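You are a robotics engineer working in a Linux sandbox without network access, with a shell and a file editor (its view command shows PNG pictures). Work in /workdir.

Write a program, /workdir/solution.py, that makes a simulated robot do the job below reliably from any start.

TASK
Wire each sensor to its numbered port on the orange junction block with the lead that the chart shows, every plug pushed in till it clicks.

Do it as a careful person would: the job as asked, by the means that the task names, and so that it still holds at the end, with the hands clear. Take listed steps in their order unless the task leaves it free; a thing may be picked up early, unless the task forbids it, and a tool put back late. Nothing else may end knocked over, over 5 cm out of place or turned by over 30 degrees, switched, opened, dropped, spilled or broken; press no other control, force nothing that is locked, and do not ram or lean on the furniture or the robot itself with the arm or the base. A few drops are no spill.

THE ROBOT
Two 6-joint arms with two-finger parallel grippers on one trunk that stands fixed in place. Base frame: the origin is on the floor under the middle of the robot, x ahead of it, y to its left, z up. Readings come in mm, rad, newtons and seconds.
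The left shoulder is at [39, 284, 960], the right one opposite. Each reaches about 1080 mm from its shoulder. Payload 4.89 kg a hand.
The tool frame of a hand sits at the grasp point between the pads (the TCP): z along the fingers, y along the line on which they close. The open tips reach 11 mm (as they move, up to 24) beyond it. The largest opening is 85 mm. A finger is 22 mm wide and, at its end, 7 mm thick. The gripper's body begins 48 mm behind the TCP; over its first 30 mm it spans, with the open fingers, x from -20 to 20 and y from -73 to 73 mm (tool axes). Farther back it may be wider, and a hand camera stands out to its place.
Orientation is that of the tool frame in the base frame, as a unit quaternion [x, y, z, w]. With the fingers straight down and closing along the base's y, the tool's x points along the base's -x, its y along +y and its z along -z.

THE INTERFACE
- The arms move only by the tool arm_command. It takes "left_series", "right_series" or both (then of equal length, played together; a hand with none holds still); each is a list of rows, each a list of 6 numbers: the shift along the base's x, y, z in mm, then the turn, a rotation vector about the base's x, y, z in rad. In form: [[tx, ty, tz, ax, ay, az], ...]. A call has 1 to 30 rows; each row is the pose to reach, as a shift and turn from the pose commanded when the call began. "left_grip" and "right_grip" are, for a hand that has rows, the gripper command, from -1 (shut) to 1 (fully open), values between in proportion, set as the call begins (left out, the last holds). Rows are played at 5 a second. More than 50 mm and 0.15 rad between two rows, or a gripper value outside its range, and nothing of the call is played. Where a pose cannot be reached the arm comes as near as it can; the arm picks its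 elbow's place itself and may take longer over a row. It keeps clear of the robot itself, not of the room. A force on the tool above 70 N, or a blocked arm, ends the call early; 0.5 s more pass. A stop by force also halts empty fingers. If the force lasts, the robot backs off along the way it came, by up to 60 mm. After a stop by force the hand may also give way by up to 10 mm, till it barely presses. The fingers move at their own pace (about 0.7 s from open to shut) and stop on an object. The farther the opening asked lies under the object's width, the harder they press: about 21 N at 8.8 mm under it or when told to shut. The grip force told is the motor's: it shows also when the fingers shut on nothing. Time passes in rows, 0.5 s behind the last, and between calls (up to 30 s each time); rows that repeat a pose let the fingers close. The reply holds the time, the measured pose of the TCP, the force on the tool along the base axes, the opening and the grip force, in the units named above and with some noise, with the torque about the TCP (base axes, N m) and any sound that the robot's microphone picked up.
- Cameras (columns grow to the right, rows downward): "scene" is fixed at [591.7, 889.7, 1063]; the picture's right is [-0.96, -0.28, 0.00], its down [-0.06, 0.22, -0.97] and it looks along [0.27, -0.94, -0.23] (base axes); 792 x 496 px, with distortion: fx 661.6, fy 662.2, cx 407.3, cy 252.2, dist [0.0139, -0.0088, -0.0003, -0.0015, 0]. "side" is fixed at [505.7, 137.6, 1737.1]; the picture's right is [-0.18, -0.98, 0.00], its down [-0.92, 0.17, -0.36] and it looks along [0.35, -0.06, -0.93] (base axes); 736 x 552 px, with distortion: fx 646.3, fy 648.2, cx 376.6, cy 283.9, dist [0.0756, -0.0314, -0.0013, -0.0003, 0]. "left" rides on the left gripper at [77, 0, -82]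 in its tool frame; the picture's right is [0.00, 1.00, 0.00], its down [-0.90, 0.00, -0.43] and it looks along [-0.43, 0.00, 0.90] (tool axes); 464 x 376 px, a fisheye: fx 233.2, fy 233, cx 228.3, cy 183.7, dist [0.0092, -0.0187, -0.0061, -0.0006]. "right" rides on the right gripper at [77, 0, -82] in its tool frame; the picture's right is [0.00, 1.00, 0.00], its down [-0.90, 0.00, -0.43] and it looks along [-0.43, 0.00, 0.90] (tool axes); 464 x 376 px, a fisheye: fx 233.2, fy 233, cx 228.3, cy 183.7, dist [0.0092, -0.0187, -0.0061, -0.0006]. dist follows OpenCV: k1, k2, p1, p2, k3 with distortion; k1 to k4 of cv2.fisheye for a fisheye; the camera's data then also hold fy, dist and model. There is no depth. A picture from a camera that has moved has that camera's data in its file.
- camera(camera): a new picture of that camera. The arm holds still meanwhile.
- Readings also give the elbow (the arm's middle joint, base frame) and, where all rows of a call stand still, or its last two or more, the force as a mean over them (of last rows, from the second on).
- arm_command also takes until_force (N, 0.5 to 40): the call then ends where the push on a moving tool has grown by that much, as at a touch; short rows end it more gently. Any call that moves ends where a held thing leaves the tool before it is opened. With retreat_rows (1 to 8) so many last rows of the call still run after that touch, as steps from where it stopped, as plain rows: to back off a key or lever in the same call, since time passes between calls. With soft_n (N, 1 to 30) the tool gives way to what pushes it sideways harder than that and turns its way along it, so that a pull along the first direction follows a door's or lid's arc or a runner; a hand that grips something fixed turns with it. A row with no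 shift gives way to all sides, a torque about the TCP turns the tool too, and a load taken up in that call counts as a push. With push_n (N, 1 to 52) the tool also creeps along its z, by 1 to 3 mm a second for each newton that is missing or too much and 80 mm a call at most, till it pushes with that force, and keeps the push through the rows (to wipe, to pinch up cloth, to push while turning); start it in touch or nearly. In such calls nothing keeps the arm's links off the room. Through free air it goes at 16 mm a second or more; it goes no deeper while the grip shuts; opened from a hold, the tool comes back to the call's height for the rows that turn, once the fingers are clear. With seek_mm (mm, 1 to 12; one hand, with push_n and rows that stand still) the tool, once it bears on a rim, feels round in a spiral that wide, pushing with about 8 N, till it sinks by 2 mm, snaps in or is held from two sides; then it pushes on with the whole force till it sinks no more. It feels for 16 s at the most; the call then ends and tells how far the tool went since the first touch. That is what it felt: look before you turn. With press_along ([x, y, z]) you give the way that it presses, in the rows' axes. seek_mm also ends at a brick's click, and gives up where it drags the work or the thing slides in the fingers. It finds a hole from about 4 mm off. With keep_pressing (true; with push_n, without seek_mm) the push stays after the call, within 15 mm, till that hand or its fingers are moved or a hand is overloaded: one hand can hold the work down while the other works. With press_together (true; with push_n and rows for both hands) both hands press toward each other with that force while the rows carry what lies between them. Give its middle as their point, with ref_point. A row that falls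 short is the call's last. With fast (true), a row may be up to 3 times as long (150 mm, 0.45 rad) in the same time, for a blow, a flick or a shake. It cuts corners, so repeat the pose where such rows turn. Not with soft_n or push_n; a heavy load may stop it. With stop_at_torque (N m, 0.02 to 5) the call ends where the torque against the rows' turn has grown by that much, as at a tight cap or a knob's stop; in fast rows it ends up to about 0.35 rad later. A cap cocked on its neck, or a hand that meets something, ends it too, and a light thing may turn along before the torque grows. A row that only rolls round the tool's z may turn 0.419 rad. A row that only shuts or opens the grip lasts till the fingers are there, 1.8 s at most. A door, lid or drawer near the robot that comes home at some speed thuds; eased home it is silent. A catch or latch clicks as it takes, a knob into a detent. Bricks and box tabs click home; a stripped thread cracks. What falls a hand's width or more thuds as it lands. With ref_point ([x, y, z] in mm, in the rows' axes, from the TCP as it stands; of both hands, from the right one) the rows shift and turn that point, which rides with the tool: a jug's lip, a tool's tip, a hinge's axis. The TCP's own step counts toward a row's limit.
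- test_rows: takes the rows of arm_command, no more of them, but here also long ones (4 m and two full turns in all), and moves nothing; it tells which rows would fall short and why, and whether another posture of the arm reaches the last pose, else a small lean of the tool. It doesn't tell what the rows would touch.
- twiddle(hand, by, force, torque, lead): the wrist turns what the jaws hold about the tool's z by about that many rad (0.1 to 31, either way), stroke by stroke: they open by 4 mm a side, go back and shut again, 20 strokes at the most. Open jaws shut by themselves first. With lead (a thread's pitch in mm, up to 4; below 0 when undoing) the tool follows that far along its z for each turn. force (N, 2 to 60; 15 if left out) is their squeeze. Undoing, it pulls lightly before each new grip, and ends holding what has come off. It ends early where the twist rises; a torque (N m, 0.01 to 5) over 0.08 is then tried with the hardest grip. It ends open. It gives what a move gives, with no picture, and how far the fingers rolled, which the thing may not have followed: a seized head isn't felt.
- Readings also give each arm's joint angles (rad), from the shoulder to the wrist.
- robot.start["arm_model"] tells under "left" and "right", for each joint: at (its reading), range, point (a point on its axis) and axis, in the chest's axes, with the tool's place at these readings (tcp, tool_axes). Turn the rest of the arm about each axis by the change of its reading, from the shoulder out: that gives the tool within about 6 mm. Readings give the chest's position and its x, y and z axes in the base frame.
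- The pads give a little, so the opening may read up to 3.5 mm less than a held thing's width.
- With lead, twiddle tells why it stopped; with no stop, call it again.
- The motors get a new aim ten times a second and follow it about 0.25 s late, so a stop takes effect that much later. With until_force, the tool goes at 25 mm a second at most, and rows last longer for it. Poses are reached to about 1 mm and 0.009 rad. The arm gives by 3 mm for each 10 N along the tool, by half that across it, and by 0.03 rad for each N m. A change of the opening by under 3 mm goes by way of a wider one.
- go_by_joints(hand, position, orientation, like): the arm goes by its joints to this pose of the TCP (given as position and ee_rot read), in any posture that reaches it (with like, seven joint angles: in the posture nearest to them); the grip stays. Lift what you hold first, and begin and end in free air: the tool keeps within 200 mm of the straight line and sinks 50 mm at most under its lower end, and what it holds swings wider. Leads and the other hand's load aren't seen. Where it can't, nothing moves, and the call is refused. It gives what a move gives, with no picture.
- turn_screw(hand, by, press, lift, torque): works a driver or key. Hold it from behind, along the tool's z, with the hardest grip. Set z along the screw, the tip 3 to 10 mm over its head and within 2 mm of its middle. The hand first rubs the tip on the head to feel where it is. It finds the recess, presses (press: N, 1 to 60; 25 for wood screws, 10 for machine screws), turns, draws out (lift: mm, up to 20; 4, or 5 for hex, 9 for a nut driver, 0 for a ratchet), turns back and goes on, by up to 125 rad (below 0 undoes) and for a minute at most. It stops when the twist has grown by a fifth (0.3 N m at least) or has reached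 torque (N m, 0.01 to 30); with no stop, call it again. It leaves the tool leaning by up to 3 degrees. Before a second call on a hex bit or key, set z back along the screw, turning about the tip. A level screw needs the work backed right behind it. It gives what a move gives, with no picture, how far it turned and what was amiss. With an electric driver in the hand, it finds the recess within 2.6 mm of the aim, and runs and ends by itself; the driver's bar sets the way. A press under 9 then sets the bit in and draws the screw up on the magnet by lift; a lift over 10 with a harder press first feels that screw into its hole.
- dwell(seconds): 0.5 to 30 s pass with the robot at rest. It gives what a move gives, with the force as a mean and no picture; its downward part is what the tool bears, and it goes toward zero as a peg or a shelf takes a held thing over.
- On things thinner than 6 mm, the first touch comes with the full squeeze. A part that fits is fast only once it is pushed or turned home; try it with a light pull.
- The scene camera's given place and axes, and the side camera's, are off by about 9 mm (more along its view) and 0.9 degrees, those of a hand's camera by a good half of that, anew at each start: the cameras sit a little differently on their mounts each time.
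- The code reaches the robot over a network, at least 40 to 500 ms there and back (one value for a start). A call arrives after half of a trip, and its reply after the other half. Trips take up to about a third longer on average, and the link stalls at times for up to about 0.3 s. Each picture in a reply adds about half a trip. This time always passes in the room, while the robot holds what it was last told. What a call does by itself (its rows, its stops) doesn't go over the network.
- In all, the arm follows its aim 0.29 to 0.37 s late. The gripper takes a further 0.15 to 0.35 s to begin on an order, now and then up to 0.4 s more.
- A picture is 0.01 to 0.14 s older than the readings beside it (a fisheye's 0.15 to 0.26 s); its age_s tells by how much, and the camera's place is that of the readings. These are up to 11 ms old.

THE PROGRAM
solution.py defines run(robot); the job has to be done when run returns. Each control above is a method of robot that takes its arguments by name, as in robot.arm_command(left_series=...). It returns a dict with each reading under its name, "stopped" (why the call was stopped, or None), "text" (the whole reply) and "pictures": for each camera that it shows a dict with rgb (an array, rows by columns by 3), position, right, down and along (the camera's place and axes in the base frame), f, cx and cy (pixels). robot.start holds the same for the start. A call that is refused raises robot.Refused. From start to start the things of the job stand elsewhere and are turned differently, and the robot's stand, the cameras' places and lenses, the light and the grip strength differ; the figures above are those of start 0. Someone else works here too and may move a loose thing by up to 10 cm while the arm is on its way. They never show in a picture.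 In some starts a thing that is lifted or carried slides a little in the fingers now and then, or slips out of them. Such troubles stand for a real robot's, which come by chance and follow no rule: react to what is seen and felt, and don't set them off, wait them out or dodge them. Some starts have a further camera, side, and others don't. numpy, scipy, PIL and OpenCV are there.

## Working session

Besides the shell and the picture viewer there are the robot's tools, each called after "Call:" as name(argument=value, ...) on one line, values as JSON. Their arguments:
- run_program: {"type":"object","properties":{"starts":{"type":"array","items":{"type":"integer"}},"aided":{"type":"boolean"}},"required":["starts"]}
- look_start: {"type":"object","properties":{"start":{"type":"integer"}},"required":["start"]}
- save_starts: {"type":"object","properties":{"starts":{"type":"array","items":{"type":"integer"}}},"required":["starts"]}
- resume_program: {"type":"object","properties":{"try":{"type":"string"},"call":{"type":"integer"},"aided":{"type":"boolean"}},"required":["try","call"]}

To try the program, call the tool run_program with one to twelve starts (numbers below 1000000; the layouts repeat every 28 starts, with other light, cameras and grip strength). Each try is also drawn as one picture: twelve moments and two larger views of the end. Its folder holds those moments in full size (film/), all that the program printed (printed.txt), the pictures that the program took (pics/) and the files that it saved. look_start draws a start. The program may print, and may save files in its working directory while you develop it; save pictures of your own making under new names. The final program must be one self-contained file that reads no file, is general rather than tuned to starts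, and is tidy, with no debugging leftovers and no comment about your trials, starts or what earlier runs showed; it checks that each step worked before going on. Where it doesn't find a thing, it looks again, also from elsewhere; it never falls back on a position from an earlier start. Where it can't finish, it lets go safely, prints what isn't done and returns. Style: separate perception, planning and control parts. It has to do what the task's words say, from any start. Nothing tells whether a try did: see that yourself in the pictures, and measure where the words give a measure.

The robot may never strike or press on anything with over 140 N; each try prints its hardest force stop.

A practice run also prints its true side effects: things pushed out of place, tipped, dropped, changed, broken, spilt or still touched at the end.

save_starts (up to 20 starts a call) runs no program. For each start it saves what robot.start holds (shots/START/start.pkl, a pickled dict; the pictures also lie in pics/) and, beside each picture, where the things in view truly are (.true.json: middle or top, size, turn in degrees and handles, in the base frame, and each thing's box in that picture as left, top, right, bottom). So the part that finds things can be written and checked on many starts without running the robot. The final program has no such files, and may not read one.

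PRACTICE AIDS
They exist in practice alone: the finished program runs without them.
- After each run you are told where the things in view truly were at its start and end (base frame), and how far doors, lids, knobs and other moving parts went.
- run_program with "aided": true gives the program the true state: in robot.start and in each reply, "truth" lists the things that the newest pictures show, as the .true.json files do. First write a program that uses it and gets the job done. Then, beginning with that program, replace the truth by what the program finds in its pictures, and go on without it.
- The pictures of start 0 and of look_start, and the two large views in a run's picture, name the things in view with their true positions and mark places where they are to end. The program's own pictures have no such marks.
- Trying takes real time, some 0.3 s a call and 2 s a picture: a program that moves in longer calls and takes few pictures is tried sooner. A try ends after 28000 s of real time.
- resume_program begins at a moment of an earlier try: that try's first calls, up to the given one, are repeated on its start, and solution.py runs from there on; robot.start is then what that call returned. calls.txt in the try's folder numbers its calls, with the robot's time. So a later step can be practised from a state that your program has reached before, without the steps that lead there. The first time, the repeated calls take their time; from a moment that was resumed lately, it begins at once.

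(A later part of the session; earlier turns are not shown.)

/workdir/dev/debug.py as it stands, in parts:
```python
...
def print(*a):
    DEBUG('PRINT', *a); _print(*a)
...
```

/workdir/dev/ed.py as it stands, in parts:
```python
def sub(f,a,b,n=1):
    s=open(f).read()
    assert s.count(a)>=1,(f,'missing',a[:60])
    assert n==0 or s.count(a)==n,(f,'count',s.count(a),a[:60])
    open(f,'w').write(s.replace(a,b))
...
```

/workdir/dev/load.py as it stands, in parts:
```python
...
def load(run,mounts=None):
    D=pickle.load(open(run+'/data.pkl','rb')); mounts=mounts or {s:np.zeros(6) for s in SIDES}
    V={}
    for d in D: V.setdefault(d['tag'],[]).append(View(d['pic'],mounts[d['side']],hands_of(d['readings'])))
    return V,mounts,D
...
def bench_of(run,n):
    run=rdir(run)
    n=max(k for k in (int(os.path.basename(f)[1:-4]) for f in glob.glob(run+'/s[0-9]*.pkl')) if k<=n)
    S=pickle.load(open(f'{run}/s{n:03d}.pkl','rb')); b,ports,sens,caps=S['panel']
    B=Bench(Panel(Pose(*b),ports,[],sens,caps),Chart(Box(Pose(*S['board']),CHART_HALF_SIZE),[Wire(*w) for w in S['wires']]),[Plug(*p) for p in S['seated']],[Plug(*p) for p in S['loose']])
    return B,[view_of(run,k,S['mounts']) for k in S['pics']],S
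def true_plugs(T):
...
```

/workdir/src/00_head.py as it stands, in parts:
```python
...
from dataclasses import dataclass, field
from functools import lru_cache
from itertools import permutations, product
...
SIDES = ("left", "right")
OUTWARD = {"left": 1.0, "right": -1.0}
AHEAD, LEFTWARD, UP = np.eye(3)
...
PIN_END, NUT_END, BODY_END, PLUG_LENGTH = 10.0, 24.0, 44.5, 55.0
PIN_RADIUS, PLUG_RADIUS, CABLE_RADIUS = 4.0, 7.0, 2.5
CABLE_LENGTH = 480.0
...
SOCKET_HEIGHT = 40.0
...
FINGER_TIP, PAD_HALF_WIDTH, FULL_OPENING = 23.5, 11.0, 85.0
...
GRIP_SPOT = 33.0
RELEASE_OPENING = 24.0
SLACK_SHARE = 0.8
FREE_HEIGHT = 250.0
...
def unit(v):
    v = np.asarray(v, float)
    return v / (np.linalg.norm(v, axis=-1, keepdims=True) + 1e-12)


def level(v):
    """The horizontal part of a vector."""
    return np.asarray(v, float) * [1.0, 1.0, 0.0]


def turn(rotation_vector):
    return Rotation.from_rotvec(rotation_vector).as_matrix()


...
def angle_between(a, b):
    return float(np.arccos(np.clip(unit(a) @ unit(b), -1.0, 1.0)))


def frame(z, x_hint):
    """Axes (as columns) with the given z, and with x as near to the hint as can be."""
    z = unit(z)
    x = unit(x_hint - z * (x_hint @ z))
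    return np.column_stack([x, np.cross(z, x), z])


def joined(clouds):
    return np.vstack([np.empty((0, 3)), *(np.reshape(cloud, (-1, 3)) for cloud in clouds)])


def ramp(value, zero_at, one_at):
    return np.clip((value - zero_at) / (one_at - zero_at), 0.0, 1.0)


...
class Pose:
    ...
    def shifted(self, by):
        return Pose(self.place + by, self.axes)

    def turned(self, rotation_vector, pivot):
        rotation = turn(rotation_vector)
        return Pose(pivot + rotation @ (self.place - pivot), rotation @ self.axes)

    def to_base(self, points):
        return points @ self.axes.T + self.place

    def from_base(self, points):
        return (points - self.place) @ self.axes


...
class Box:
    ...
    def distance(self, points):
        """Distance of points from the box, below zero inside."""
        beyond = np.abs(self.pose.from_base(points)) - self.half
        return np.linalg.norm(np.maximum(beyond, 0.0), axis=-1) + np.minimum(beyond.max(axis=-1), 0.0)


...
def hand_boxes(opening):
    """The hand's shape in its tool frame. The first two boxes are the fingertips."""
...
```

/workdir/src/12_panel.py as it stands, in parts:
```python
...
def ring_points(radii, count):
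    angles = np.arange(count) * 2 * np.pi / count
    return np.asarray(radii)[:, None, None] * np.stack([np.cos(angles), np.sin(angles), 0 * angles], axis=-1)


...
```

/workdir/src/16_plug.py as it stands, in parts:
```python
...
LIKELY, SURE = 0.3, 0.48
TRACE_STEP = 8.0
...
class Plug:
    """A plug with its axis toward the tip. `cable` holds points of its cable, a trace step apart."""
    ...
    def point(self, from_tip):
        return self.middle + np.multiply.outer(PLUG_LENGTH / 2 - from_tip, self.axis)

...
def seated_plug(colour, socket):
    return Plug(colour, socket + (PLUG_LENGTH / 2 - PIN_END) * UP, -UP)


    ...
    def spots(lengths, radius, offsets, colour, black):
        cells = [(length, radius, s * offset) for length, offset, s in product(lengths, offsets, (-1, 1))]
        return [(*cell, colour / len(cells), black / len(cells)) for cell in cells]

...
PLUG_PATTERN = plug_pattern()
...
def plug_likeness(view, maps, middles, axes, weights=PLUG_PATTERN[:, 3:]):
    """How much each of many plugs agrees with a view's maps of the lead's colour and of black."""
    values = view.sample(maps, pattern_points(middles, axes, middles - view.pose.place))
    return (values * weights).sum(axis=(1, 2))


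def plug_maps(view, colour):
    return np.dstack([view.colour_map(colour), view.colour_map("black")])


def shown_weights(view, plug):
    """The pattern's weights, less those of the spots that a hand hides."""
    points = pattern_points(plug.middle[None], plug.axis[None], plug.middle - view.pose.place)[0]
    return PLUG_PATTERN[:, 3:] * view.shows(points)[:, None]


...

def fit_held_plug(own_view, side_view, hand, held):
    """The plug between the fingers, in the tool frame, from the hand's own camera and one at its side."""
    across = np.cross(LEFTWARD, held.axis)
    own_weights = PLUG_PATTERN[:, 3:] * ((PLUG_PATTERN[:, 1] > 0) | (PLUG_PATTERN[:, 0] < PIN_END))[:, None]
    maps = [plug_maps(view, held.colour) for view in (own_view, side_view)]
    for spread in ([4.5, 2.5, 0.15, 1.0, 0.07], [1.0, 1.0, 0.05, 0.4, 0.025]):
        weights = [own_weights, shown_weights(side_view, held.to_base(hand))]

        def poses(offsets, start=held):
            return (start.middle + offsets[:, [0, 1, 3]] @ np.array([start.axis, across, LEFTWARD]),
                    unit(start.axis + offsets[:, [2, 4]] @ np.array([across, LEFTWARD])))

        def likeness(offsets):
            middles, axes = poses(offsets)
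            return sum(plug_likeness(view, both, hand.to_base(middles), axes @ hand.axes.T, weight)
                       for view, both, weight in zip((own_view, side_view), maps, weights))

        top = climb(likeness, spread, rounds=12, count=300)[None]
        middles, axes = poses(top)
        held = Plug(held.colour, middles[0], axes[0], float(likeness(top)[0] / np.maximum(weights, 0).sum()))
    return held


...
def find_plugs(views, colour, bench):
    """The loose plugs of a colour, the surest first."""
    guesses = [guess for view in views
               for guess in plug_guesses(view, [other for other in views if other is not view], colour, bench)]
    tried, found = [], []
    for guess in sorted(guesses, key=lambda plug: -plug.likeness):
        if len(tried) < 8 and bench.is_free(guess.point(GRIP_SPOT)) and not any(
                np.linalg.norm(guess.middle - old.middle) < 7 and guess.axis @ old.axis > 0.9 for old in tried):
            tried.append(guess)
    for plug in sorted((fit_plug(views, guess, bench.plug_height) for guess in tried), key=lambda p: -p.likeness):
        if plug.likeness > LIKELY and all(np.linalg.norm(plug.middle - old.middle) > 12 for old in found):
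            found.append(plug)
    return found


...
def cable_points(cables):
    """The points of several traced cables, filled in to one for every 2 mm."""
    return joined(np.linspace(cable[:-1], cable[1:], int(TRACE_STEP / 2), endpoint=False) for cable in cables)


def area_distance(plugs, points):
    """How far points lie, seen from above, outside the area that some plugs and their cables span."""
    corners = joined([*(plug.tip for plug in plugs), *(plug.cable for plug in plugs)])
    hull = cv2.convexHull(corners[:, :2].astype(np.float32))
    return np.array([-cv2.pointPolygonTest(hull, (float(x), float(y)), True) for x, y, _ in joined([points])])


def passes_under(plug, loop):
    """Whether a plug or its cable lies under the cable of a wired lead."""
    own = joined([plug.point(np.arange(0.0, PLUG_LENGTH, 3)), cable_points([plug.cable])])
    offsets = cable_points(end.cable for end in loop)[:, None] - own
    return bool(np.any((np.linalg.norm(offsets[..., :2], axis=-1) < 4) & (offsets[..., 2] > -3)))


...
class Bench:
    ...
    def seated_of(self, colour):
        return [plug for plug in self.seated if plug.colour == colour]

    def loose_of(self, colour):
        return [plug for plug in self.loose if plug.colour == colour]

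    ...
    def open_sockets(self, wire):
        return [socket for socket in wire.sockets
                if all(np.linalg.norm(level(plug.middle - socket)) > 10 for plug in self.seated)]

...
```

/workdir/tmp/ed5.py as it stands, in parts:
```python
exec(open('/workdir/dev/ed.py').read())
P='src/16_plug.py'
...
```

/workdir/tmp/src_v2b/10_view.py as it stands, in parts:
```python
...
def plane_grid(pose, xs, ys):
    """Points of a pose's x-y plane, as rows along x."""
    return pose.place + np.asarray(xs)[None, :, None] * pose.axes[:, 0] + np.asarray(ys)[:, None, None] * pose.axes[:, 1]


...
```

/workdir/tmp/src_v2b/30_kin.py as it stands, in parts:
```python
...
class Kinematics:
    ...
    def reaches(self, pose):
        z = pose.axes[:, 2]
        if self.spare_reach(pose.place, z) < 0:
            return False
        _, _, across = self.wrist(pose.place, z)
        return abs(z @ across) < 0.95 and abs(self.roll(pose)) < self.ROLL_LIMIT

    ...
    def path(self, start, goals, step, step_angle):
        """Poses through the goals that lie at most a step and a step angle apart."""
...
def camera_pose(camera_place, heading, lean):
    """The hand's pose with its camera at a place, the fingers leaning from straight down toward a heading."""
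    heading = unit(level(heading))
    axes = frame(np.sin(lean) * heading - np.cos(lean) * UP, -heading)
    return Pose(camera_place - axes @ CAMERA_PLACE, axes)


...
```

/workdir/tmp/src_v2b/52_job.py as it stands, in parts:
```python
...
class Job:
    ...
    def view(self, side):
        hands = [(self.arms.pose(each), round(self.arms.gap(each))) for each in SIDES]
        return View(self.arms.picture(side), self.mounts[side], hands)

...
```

```bash
cd /workdir && cat > src/32_plan.py <<'E'
# ---- Grips ---------------------------------------------------------------------------

def both_ways(*sizes):
    return (0.0, *(sign * size for size in sizes for sign in (-1, 1)))


@dataclass
class GripStyle:
    """The angles that a grip may have: fingers to plug (the best first), about the plug, about the vertical."""
    pitches: tuple
    rolls: tuple = both_ways(0.09, 0.16)
    yaws: tuple = both_ways(*np.arange(1, 9) / 10)


FOR_PLUGGING = GripStyle((0.79, 0.96, 1.12))
FOR_LIFTING = GripStyle((1.55, 1.25, 1.85, 0.96, 2.2, 0.7))
FOR_CABLES = GripStyle(FOR_LIFTING.pitches, both_ways(0.3, 0.6), both_ways(0.3, 0.6))


@dataclass
class Grip:
    side: str
    plug: Plug
    from_tip: float
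    pose: Pose
    opening: float
    held: Plug
    cost: float


def radius_at(from_tip):
    return PLUG_RADIUS if from_tip < BODY_END else CABLE_RADIUS


def housing_tops(bench, spacing):
    return joined(plane_grid(box.pose.shifted(box.half[2] * UP),
                             *(np.linspace(-half, half, int(2 * half / spacing) + 2) for half in box.half[:2]))
                  for box in bench.housings)


class Obstacles:
    """What a hand at a plug has to keep clear of (housings, other plugs, the chart) or had better not touch (cables)."""

    def __init__(self, bench, target, from_tip=GRIP_SPOT):
        self.bench = bench
        rings = [plug.point(np.arange(4.0, 70 if plug in bench.seated else 50, 5))[:, None]
                 + ring_points([6.5], 8) @ frame(plug.axis, np.array([0.6, 0.3, 0.7])).T
                 for plug in bench.plugs if plug is not target]
        own = cable_points(plug.cable for plug in bench.plugs if plug.colour == target.colour)
        cables = [cable_points(plug.cable for plug in bench.plugs if plug.colour != target.colour),
                  own[np.linalg.norm(np.cross(own - target.middle, target.axis), axis=1) > 9]]
        self.solid, self.cables = (points[np.linalg.norm(level(points - target.point(from_tip)), axis=1) < 190]
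                                   for points in (joined([*rings, housing_tops(bench, 4)]), joined(cables)))

    def room(self, pose, opening):
        """The least distance of the fingertips, and of the rest of the hand, from anything solid."""
        boxes, local = hand_boxes(opening), pose.from_base(self.solid)
        distances = [box.distance(local).min(initial=50.0) for box in boxes]
        corners = pose.to_base(np.vstack([box.corners() for box in boxes]))
        chart = self.bench.chart.board.distance(corners).min() - 4
        table = corners[16:, 2].min() - self.bench.panel.table_height
        return min(distances[:2]), min(*distances[2:], chart, table)

    def cable_in_the_way(self, pose, opening):
        """About how many millimetres of cable the hand meets as it comes down to a pose."""
        lowered = pose.from_base(self.cables[:, None] - np.outer([0.0, 15.0, 35.0, 60.0, 90.0], UP))
        return 2 * np.any([box.distance(lowered) < 2 for box in hand_boxes(opening)], axis=(0, 2)).sum()

    def cable_pinched(self, pose, opening):
        """About how many millimetres of cable lie where the fingertips land and close, or are taken down there."""
        sweep = Box(Pose((FINGER_TIP - 19) * UP, np.eye(3)), np.array([PAD_HALF_WIDTH, opening / 2 + 7.4, 19]))
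        lowered = pose.from_base(self.cables[:, None] - np.outer([-CABLE_RADIUS, 15.0], UP))
        return 2 * ramp(sweep.distance(lowered).min(axis=1), 4.0, 1.0).sum()


def grip_pose(plug, table_height, opening, pitch, roll, yaw, from_tip):
    """A pose that takes a plug with the lower corners of the pads, the fingers at `pitch` to its axis.

    With a yaw the closing fingers turn the plug by that much. Also gives how far the corners reach past the
    plug's axis, and the plug as it will lie in the tool frame."""
    axis = turn(yaw * UP) @ plug.axis
    down = turn(roll * axis) @ frame(axis, -UP)[:, 0]
    axes = frame(np.cos(pitch) * axis + np.sin(pitch) * down, axis)
    spot, radius = plug.point(from_tip), radius_at(from_tip)
    lowest = table_height + 0.1 * radius + (opening / 2 + 7) * abs(axes[2, 1])
    bite = min(15.0 - radius, (spot[2] - lowest) / -down[2])
    corner = np.array([-PAD_HALF_WIDTH * np.sign(np.cos(pitch)), 0.0, FINGER_TIP])
    contact = corner - bite * (down @ axes) + np.clip(-bite / np.tan(2 * pitch), -9, 9) * (axis @ axes)
    held = Plug(plug.colour, contact + (from_tip - PLUG_LENGTH / 2) * (axis @ axes), axis @ axes)
    return Pose(spot - axes @ contact, axes), bite, held


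def best_grip(plug, bench, arms, style, spots, dearest):
    """The cheapest grip on a plug that one of the arms reaches with room for its hand, or None."""
    radius, pitch_weight = radius_at(spots[0]), 1.7 / np.ptp(style.pitches)
    choices = sorted((pitch_weight * abs(pitch - style.pitches[0]) + 2 * abs(roll) + 5 * abs(yaw)
                      + 0.1 * abs(spot - spots[0]) + 0.15 * (6 - margin), pitch, roll, yaw, spot, margin)
                     for pitch, roll, yaw, spot, margin in product(style.pitches, style.rolls, style.yaws, spots, (6, 3)))
    obstacles, best = Obstacles(bench, plug, spots[0]), None
    for cost, pitch, roll, yaw, spot, margin in choices:
        if cost >= dearest:
            break
        opening = round(2 * (PLUG_RADIUS / np.cos(yaw) + 9 * abs(np.tan(yaw)) + margin))
        pose, bite, held = grip_pose(plug, bench.panel.table_height, opening, pitch, roll, yaw, spot)
        sides = [side for side, arm in arms.items()
                 if bite > 0.55 * radius and arm.reaches(pose) and arm.reaches(pose.shifted(50 * UP))]
        if not sides:
            continue
        tips, rest = obstacles.room(pose, opening)
        if tips < 1 or rest < 3:
            continue
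        cost += (0.5 * max(0.0, radius - 1 - bite) + 0.3 * max(0.0, 5 - tips) + 0.15 * max(0.0, 10 - rest)
                 + min(10.0, 1.5 * obstacles.cable_pinched(pose, opening))
                 + min(2.5, 0.02 * obstacles.cable_in_the_way(pose, opening)))
        if cost < dearest:
            side = max(sides, key=lambda side: OUTWARD[side] * pose.to_base(-200 * UP)[1])
            best, dearest = Grip(side, plug, spot, pose, opening, held, cost), cost
    return best


def is_fenced(plug, place, bench):
    """Whether lifting a lead at a place would draw it up through the loop of a wired one."""
    return any(area_distance(loop, place)[0] < 3 and passes_under(plug, loop) for loop in bench.loops)


def plugging_grip(plug, bench, arms, dearest):
    """The cheapest grip with which a loose plug can be put in, or None."""
    if is_fenced(plug, plug.middle, bench):
        return None
    return best_grip(plug, bench, arms, FOR_PLUGGING, (GRIP_SPOT, 29.0, 38.0), dearest)


def cable_grip(plug, best_length, bench, arms, dearest, for_mate=False):
    """The cheapest grip on a plug's cable near a length from that plug (or from its mate), or None.

    The grip's plug is a stand-in: it lies where the plug would be if the cable ran straight from the fingers."""
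    lengths = TRACE_STEP * np.arange(len(plug.cable))
    lengths, sign = (CABLE_LENGTH - lengths, -1) if for_mate else (lengths, 1)
    best = None
    for i in sorted(range(2, len(lengths) - 1), key=lambda i: abs(lengths[i] - best_length)):
        place, axis = plug.cable[i], sign * unit(plug.cable[i - 1] - plug.cable[i + 1])
        extra = 1.5 + 0.03 * abs(lengths[i] - best_length)
        if extra < dearest and abs(axis[2]) < 0.8 and not (plug in bench.loose and is_fenced(plug, place, bench)):
            stand_in = Plug(plug.colour, place + (lengths[i] + PLUG_LENGTH / 2) * axis, axis)
            grip = best_grip(stand_in, bench, arms, FOR_CABLES, (PLUG_LENGTH + lengths[i],), min(dearest - extra, 6.0))
            if grip:
                grip.cost += extra
                best, dearest = grip, grip.cost
    return best


def lifting_grip(plug, bench, arms):
    """The cheapest grip, on a loose plug or on its cable, that will do to lay it down elsewhere, or None."""
    grip = None
    if not is_fenced(plug, plug.middle, bench):
        grip = best_grip(plug, bench, arms, FOR_LIFTING, (GRIP_SPOT, 39.0, 25.0, 17.0), 8.0)
    return cable_grip(plug, 0.0, bench, arms, grip.cost if grip else 12.0) or grip


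# ---- Carrying ------------------------------------------------------------------------

def holding_pose(held, tip, axis, beyond):
    """The hand's pose that puts the held plug's tip at a place, along an axis, with the fingers toward `beyond`."""
    axes = frame(axis, beyond) @ frame(held.axis, np.cross(held.axis, LEFTWARD)).T
    return Pose(tip - axes @ held.tip, axes)


def plugging_pose(held, tip, heading):
    return holding_pose(held, tip, -UP, heading)


def carrying_pose(held, tip, heading, arm):
    """The most upright pose in reach with the held plug's tip at a place. Its cable then falls toward the heading."""
    plugging = plugging_pose(held, tip, heading)
    for angle in np.arange(angle_between(plugging.axes[:, 2], -UP), 0.0, -0.15):
        pose = plugging.turned(angle * np.cross(UP, heading), tip)
        if arm.reaches(pose.shifted(80 * UP)):
            return pose
    return plugging


def usual_hold(colour):
    return Plug(colour, np.array([-6.0, 0.0, 16.0]), unit([1, 0, 1]))


def plugging_heading(held, plug, bench, arm):
    """The best heading for a hand that holds a plug in its seat, or None if the arm cannot do that."""
    obstacles, choices = Obstacles(bench, plug), []
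    for swing in np.arange(-7, 8) * 0.13:
        heading = turn(swing * UP) @ bench.panel.away
        pose = plugging_pose(held, plug.tip, heading)
        if all(arm.reaches(pose.shifted(rise * UP + 10 * heading)) for rise in (-5, 75)):
            room = min(obstacles.room(pose, RELEASE_OPENING)[1], 15.0)
            if room > 1:
                cost = abs(swing) - 0.1 * room + min(1.0, 0.01 * obstacles.cable_in_the_way(pose, RELEASE_OPENING))
                choices.append((cost, heading))
    return min(choices, key=lambda choice: choice[0])[1] if choices else None


def tethered(place, colour, from_tip, bench):
    """A place for a spot of a lead, drawn toward the lead's seated end as far as the cable between them needs."""
    longest = SLACK_SHARE * (CABLE_LENGTH - max(0.0, from_tip - PLUG_LENGTH))
    for plug in bench.seated_of(colour):
        span = place - plug.point(PLUG_LENGTH)
        allowed = np.sqrt(max(0.0, longest ** 2 - span[2] ** 2))
        place = place - unit(level(span)) * max(0.0, np.linalg.norm(level(span)) - allowed)
    return place


def clear_way(goals, held, bench, arm):
    """Poses along a way, raised so that the hand and its plug pass over the panel and over the other leads."""
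    poses = [goals[0], *arm.path(goals[0], goals[1:], 20.0, 0.2)]
    things = joined([housing_tops(bench, 20), *(plug.point(np.array([BODY_END, 70.0])) for plug in bench.seated),
                     *(plug.cable for plug in bench.plugs if plug.colour != held.colour),
                     *(plug.cable[:14] for plug in bench.seated_of(held.colour))])
    hand = joined([held.tip * min(1.0, 60 / np.linalg.norm(held.tip)),
                   *(box.corners() for box in hand_boxes(2 * PLUG_RADIUS))])
    lifts = []
    for pose in poses:
        offsets = things[:, None] - pose.to_base(hand)
        lifts.append((offsets[np.hypot(offsets[..., 0], offsets[..., 1]) < 20, 2] + 15).max(initial=0.0))
    apart = np.abs(np.subtract.outer(*[np.arange(len(poses))] * 2))
    lifts = np.max(lifts - 18 * np.maximum(apart - 1, 0), axis=1)
    return [pose.shifted(lift * UP) for pose, lift in zip(poses, lifts)]


def carrying_way(held, hand, socket, heading, bench, arm):
    """A way from the table to above a socket. It keeps low, so that the rest of the lead is not thrown over,
    and passes between the panel and the lead's own cable, so that this gets no curl."""
    block, plug = bench.panel.block, held.to_base(hand)
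    start, end = block.from_base(plug.tip), block.from_base(socket)
    height = 55.0 if bench.seated_of(held.colour) else 25.0
    best_depth = max(start[1], 110.0) if plug.axis @ (socket - plug.tip) > 0 else start[1] - 110
    choices = []
    for depth in np.arange(0.0, 201, 40):
        tips = [tethered(block.to_base(np.array([start[0] + share * (end[0] - start[0]), depth, height])),
                         held.colour, 0.0, bench) for share in (0.35, 0.85)]
        way = clear_way([hand.shifted(max(20.0, 15 - start[2]) * UP),
                         *(carrying_pose(held, tip, bench.panel.away, arm) for tip in tips),
                         plugging_pose(held, socket + (height + 5) * UP, heading)], held, bench, arm)
        choices.append((max(pose.place[2] for pose in way) + 0.25 * abs(depth - best_depth), way))
    return min(choices, key=lambda choice: choice[0])[1]


def laying_spots(now, from_tip, socket, bench):
    """Places to lay a plug that is held at some distance from its tip, with their costs, the cheapest first."""
    block, slack = bench.panel.block, ramp(from_tip, 75, 135)
    across, depth, swing = np.mgrid[-420:421:20, 70:236:15, 0:6.2:0.35].reshape(3, -1)
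    middles = block.to_base(np.column_stack([across, depth, np.full_like(depth, PLUG_RADIUS - SOCKET_HEIGHT)]))
    axes = np.column_stack([np.cos(swing), np.sin(swing), 0 * swing]) @ block.axes.T
    others = [plug for plug in bench.plugs if plug.colour != now.colour]
    things = cKDTree(level(joined([bench.panel.sockets, *(plug.cable for plug in others),
                                   *(plug.point(np.arange(0.0, PLUG_LENGTH, 5)) for plug in bench.plugs)])))
    space = np.min([things.query(level(middles + length * axes))[0] for length in (-30, 0, 25)], axis=0)
    costs = 0.2 * np.maximum(0.0, 40 - space) + 0.008 * np.abs(depth - 125)
    for loop in bench.loops:
        costs += 0.15 * np.maximum(0.0, 45 - area_distance(loop, middles))
    moves = level(middles - now.middle)
    costs += 0.004 * (np.linalg.norm(moves, axis=1) + np.abs(across - block.from_base(socket)[0]))
    costs += 3 * slack * (1 + np.sum(unit(moves) * axes, axis=1)) + 0.3 * (1 - axes @ now.axis)
    for mate in bench.seated_of(now.colour) + bench.loose_of(now.colour):
        seated = mate in bench.seated
        pulls = level(middles - (mate.middle if seated else mate.cable[-1]))
        costs += 1.5 * (1 - slack) * (1 - np.sum(unit(pulls) * axes, axis=1))
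        costs += 0.02 * np.maximum(0.0, np.abs(np.linalg.norm(pulls, axis=1) - 250) - 60)
        if seated:
            spans = np.linalg.norm(pulls + (PLUG_LENGTH / 2 - from_tip) * axes, axis=1)
            costs += 100 * (spans > SLACK_SHARE * (CABLE_LENGTH - from_tip))
    return ((costs[i], Plug(now.colour, middles[i], axes[i])) for i in np.argsort(costs)[:1500] if costs[i] < 100)


def laying_pose(held, grip, hand, socket, bench, arms):
    """The hand's pose that lays the held plug on a free spot where it is easy to take again, or None."""
    best, lowest = None, np.inf
    for cost, plug in laying_spots(held.to_base(hand), grip.from_tip, socket, bench):
        if cost >= lowest:
            break
        flat, again = (holding_pose(hold, plug.tip, plug.axis, -UP) for hold in (held, usual_hold(held.colour)))
        poses = (flat.turned(lean * bench.panel.rightward, plug.point(grip.from_tip)).shifted(25 * lean * UP)
                 for lean in (0.0, 0.25, 0.5))
        pose = next(filter(arms[grip.side].reaches, poses), None)
        cost += 4 * all(not arm.reaches(again.shifted(20 * bench.panel.away)) for arm in arms.values())
        if pose and cost < lowest:
            obstacles = Obstacles(bench, plug, (grip.from_tip + GRIP_SPOT) / 2)
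            if min(*obstacles.room(pose, RELEASE_OPENING), *obstacles.room(again, RELEASE_OPENING)) > 6:
                best, lowest = pose, cost
    return best


def laying_way(held, grip, hand, goal, bench, arm):
    """A way to just above a laying pose. A plug that dangles over the panel is hoisted, any other is drawn along."""
    dangling = max(0.0, grip.from_tip - GRIP_SPOT)
    if bench.panel.block.from_base(held.to_base(hand).tip)[1] > 30:
        goals = [hand.shifted(25 * UP)]
    else:
        height = bench.panel.block.place[2] + 90 + dangling
        places = [hand.place, goal.place + dangling * level(goal.axes @ held.axis)]
        goals = [Pose(tethered(level(place) + height * UP, held.colour, grip.from_tip, bench), pose.axes)
                 for place, pose in zip(places, (hand, goal))]
    return clear_way([*goals, goal.shifted(25 * UP)], held, bench, arm)


def flipping_way(plug, from_tip, held, hand, bench):
    """A way that swings the loop of a wired lead, held at some distance from a plug, over to the panel's front."""
    panel, spot = bench.panel, held.to_base(hand).point(from_tip)
    span = next(mate for mate in bench.seated_of(plug.colour) if mate is not plug).middle - plug.middle
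    near, far = 0.95 * SLACK_SHARE * np.array([from_tip - PLUG_LENGTH, CABLE_LENGTH + PLUG_LENGTH - from_tip])
    share = np.clip((near ** 2 - far ** 2) / (2 * span @ span) + 0.5, 0.0, 1.0)
    hinge = plug.point(PLUG_LENGTH) + share * span
    radius = np.sqrt(max(0.0, min(near ** 2 - share ** 2 * (span @ span), far ** 2)))
    angles = np.linspace(np.arctan2((spot - hinge)[2], (spot - hinge) @ panel.away), 2.6, 14)
    places = hinge + radius * (np.outer(np.cos(angles), panel.away) + np.outer(np.sin(angles), UP))
    places += np.outer(ramp(angles - angles[0], 1.0, 0.0), spot - places[0])
    lean = np.arctan2(hand.axes[:, 2] @ panel.away, -hand.axes[2, 2])
    return [hand.turned(angle * panel.rightward, spot).shifted(place - spot)
            for angle, place in zip(np.linspace(0.0, 0.85 - lean, len(places)), places)]


def rising_pose(hand, panel):
    """A pose above all cables with the fingers straight down, so that none stays on them."""
    rise = max(0.0, panel.block.place[2] + FREE_HEIGHT - hand.place[2])
    return Pose(hand.place + rise * UP, frame(-UP, np.cross(hand.axes[:, 1], -UP)))


# ---- The order of the work -----------------------------------------------------------

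PLUG_IN, LAY_DOWN, FLIP = "plug in", "lay down", "flip"


@dataclass
class Step:
    action: str
    plug: Plug
    grip: Grip
    socket: np.ndarray = None

    @property
    def cost(self):
        return max(0.2 * self.grip.cost, self.grip.cost - 4) if self.action == PLUG_IN else 4 + 0.2 * self.grip.cost


@dataclass
class Effort:
    """The steps spent on a lead since its last click, and how many of the latest ones failed."""
    steps: int = 0
    failures: int = 0

    @property
    def needs_moving(self):
        return self.failures % 3 == 2


def hindrance(first, later, bench):
    """How much the loop of a lead, once wired, would lie over a later lead, and behind that one's sockets."""
    block, plugs = bench.panel.block, bench.loose_of(later.colour)
    left, right = np.sort(block.from_base(np.array(first.sockets))[:, 0])
    depth = np.interp(right - left, [140, 200, 275, 330], [195, 170, 105, 90])

    def inside(points):
        shares = (block.from_base(joined(points))[:, :2] - [(left + right) / 2, 0]) / [(right - left) / 2 + 20, depth]
        return ramp(np.linalg.norm(shares, axis=1), 1.25, 0.9).sum()

    spanned = sum(left < block.from_base(socket)[0] < right for socket in bench.open_sockets(later))
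    return inside(plug.middle for plug in plugs) + 0.05 * inside(plug.cable for plug in plugs), spanned * depth / 400


def lead_costs(bench):
    """For each lead still to wire, the least hindrance among all the orders that begin with it."""
    wires = {wire.colour: wire for wire in bench.chart.wires if bench.open_sockets(wire)}
    pairs = {(a, b): np.array(hindrance(wires[a], wires[b], bench)) for a, b in permutations(wires, 2)}

    def total(order):
        sums = [sum((pairs[a, b] for b in order[i + 1:]), np.zeros(2)) for i, a in enumerate(order)]
        return sum(min(covered, 1.0) + spanned for covered, spanned in sums)

    return {colour: 3 * min(total(order) for order in permutations(wires) if order[0] == colour) for colour in wires}


def socket_for(plug, wire, bench):
    """The socket that a loose plug has to take so that the bend, which its cable keeps, spans the sockets untwisted."""
    sockets = sorted(bench.open_sockets(wire), key=lambda socket: socket @ bench.panel.rightward)
    mates = [mate for mate in bench.loose_of(plug.colour) if mate is not plug]
    outline = joined([plug.cable, *(mate.cable[::-1] for mate in mates), *(mate.tip for mate in mates)]) - plug.tip
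    bends_left = np.cross(outline[:-1], outline[1:])[:, 2].sum() > 0
    return sockets[-1 if bends_left else 0]


def plug_step(plug, socket, bench, arms, effort):
    """The best thing to do with a loose plug, or None: into its socket if it can be taken well, else to a better place."""
    seat = seated_plug(plug.colour, socket)
    able = {side: arm for side, arm in arms.items()
            if not effort.needs_moving and plugging_heading(usual_hold(plug.colour), seat, bench, arm) is not None}
    grip = plugging_grip(plug, bench, able, 7.5)
    if grip:
        return Step(PLUG_IN, plug, grip, socket)
    grip = lifting_grip(plug, bench, arms)
    return grip and Step(LAY_DOWN, plug, grip, socket)


def flipping_step(bench, arms, efforts):
    """A step that takes the loop of the lead just wired off the leads that it covers, or None."""
    loop = bench.seated_of(bench.seated[-1].colour) if bench.seated else []
    if len(loop) < 2 or efforts[loop[0].colour].steps > 1:
        return None
    if not any(area_distance(loop, plug.middle)[0] < 20 or np.sum(area_distance(loop, plug.cable) < 0) > 3
               for plug in bench.loose):
        return None
    grips = [(plug, cable_grip(plug, CABLE_LENGTH / 2, bench, arms, 9.0)) for plug in loop]
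    steps = [Step(FLIP, plug, grip) for plug, grip in grips if grip and grip.from_tip > 0.4 * CABLE_LENGTH]
    return min(steps, key=lambda step: step.cost, default=None)


def fetching_step(wire, bench, arms):
    """A step that brings the unseen plug of a begun lead back by its cable, or None."""
    plug = bench.seated_of(wire.colour)[0]
    grip = cable_grip(plug, 30.0, bench, arms, 11.0, for_mate=True)
    return grip and Step(LAY_DOWN, plug, grip, bench.open_sockets(wire)[0])


def next_step(bench, arms, efforts):
    """The step to do next, or None. A begun lead is finished first; a lead is begun with its plug nearer the panel."""
    best = flipping_step(bench, arms, efforts)
    if best:
        return best
    costs, candidates, lowest = lead_costs(bench), [], np.inf
    for wire in (wire for wire in bench.chart.wires if bench.open_sockets(wire)):
        plugs, effort, begun = bench.loose_of(wire.colour), efforts[wire.colour], len(bench.seated_of(wire.colour))
        rank = costs[wire.colour] + 1.5 * effort.steps + 4 * (2 - begun - len(plugs)) - 14 * begun
        depths = np.array([plug.point(100.0) @ bench.panel.away for plug in plugs])
        for plug, depth in zip(plugs, depths):
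            candidates.append((rank + min(3.0, 0.07 * (depth - depths.min())) + 4 * (plug.likeness < SURE),
                               partial(plug_step, plug, socket_for(plug, wire, bench), bench, arms, effort)))
        if begun and not plugs:
            candidates.append((rank, partial(fetching_step, wire, bench, arms)))
    for rank, plan in sorted(candidates, key=lambda candidate: candidate[0]):
        step = plan() if rank < lowest else None
        if step and rank + step.cost < lowest:
            best, lowest = step, rank + step.cost
    return best


# ---- Places to look from -------------------------------------------------------------

def survey_poses(panel, spread, depth, height, lean):
    """Poses of both hands with their cameras to either side of the panel's middle."""
    middle = (panel.sockets.min(axis=0) + panel.sockets.max(axis=0)) / 2
    return {side: camera_pose(middle + panel.block.axes @ [-OUTWARD[side] * spread, depth, height], panel.away, lean)
            for side in SIDES}


def watching_pose(side, place, panel):
    """A pose above the cables from which the free hand sees the other hand's plug from the side."""
    outward = -OUTWARD[side] * panel.rightward
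    rise = max(85.0, panel.block.place[2] + 175 - place[2])
    return camera_pose(place + 225 * outward + 45 * panel.away + rise * UP, 0.45 * panel.away - 0.9 * outward, 0.8)


def parking_pose(side, panel):
    """A pose that leaves the table to the other hand."""
    return camera_pose(np.array([560.0, OUTWARD[side] * 480, panel.table_height + 340]), AHEAD, 0.3)


E
python3 - <<'E'
exec(open('/workdir/dev/ed.py').read())
sub('/workdir/src/00_head.py','from functools import lru_cache','from functools import lru_cache, partial')
f='/workdir/src/16_plug.py'
sub(f,'''        if plug.likeness > LIKELY and all(np.linalg.norm(plug.middle - old.middle) > 12 for old in found):
''','''        if (plug.likeness > LIKELY and all(np.linalg.norm(plug.middle - old.middle) > 12 for old in found)
                and all(np.linalg.norm(plug.middle - seated.middle) > 30 for seated in bench.seated_of(colour))):
''')
sub(f,'''def fit_held_plug(''','''def seat_gap(views, plug):
    """By how much a seated plug stands above its seat."""
    rises, from_tip = np.arange(-3.0, 8.0, 0.25), PLUG_PATTERN[:, :1]
    middles, axes = plug.middle + np.outer(rises, UP), np.tile(plug.axis, (len(rises), 1))
    likeness = sum(plug_likeness(view, plug_maps(view, plug.colour), middles, axes,
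                                 shown_weights(view, plug) * (from_tip > NUT_END - 5))
                   * np.linalg.norm(level(unit(plug.middle - view.pose.place))) ** 2 for view in views)
    return rises[np.argmax(likeness)]


def fit_held_plug(''')
E
cat > tmp/t7.py <<'E'
exec(open('/workdir/dev/load.py').read())
for run,n in (('009_start2',568),('009_start4',380),('009_start0',606),('009_start1',681)):
    B,V,S=bench_of(run,n)
    T=true_plugs(sum((v.d['truth'] or [] for v in V),[]))
    out=[]
    for p in B.seated:
        c=min((t[1] for t in T if t[0]==p.colour),key=lambda c:np.linalg.norm(c-p.middle))
        out.append(f"{p.colour[:3]} {c[2]-797:.0f}:{seat_gap(V,p):.1f}/{seat_gap(V[:2],p):.1f}")
    print(run,round(p.middle[2],1),*out)
E
python3 tmp/t7.py
```

```text
009_start2 797.8 blu 0:2.8/2.8 blu 0:1.2/1.5 bla 3:7.8/7.8 yel 0:1.8/2.0 yel 0:0.2/-0.2 pur 0:0.8/1.0 pur 0:1.8/1.2 gre 0:2.2/1.8 gre 0:0.2/0.2 bla 0:0.8/0.2
009_start4 798.2 blu 0:2.0/2.0 blu 0:3.0/3.2 bla 0:5.8/6.0 bla 0:3.8/3.2 gre 0:2.2/2.8 gre 0:0.0/0.2 pur 0:1.8/1.8 pur 0:2.2/1.5 yel 0:2.0/2.2 yel 0:0.5/0.5
009_start0 798.3 blu 0:1.8/0.8 blu 0:0.0/-0.2 yel 0:0.5/0.0 yel 0:2.2/2.8 gre 2:5.2/5.2 pur 0:0.2/0.2 pur 0:2.5/1.5 gre 0:0.8/0.8
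009_start1 798.3 bla 0:2.5/3.0 bla 1:1.2/1.0 blu 0:1.2/0.2 yel 0:0.2/0.2 yel 0:0.8/1.0 gre 0:2.0/1.8 gre 0:-0.2/0.2
```

```bash
cd /workdir && grep -E "pull|push|heard" runs/008_start0/log.txt | head -40 | sed 's/ \+/ /g; s/\[ /[/g' | awk '{printf "%s %s %s | ", $3,$6,$9} END {print ""}'
```

```text
pull 0. 0.16 | pull 0. 0.2 | pull 0. 0.15 | pull 0. 0.09 | pull 0.1] 2.28] | pull 0.1] 0.68] | pull 0.2] -2.43] | pull 0.1] -6.3 | pull 0.9] -9.37] | pull 2. -2.17 | pull 3.1] -9.22] | pull 3.8] -9.01] | heard   | pull 9.4] -0.95] | push 9.4] -0.83] | push 9.4] 1.52] | push 9.1] 2.18] | push 8.5] 2.99] | push 7.6] 3.59] | push 7.2] 4.21] | push 5.9] 4.97] | push 5.4] 6.53] | push 5.1] 7.1 | push 4.6] 8.67] | push 4.5] 9.08] | push 4.1] 10.36] | push 3.4] 11.9 | push 1.5] 9.37] | heard   | push 0.3] 8.98] | heard   | heard   | heard   | heard   | heard   | heard   | heard   | 
```

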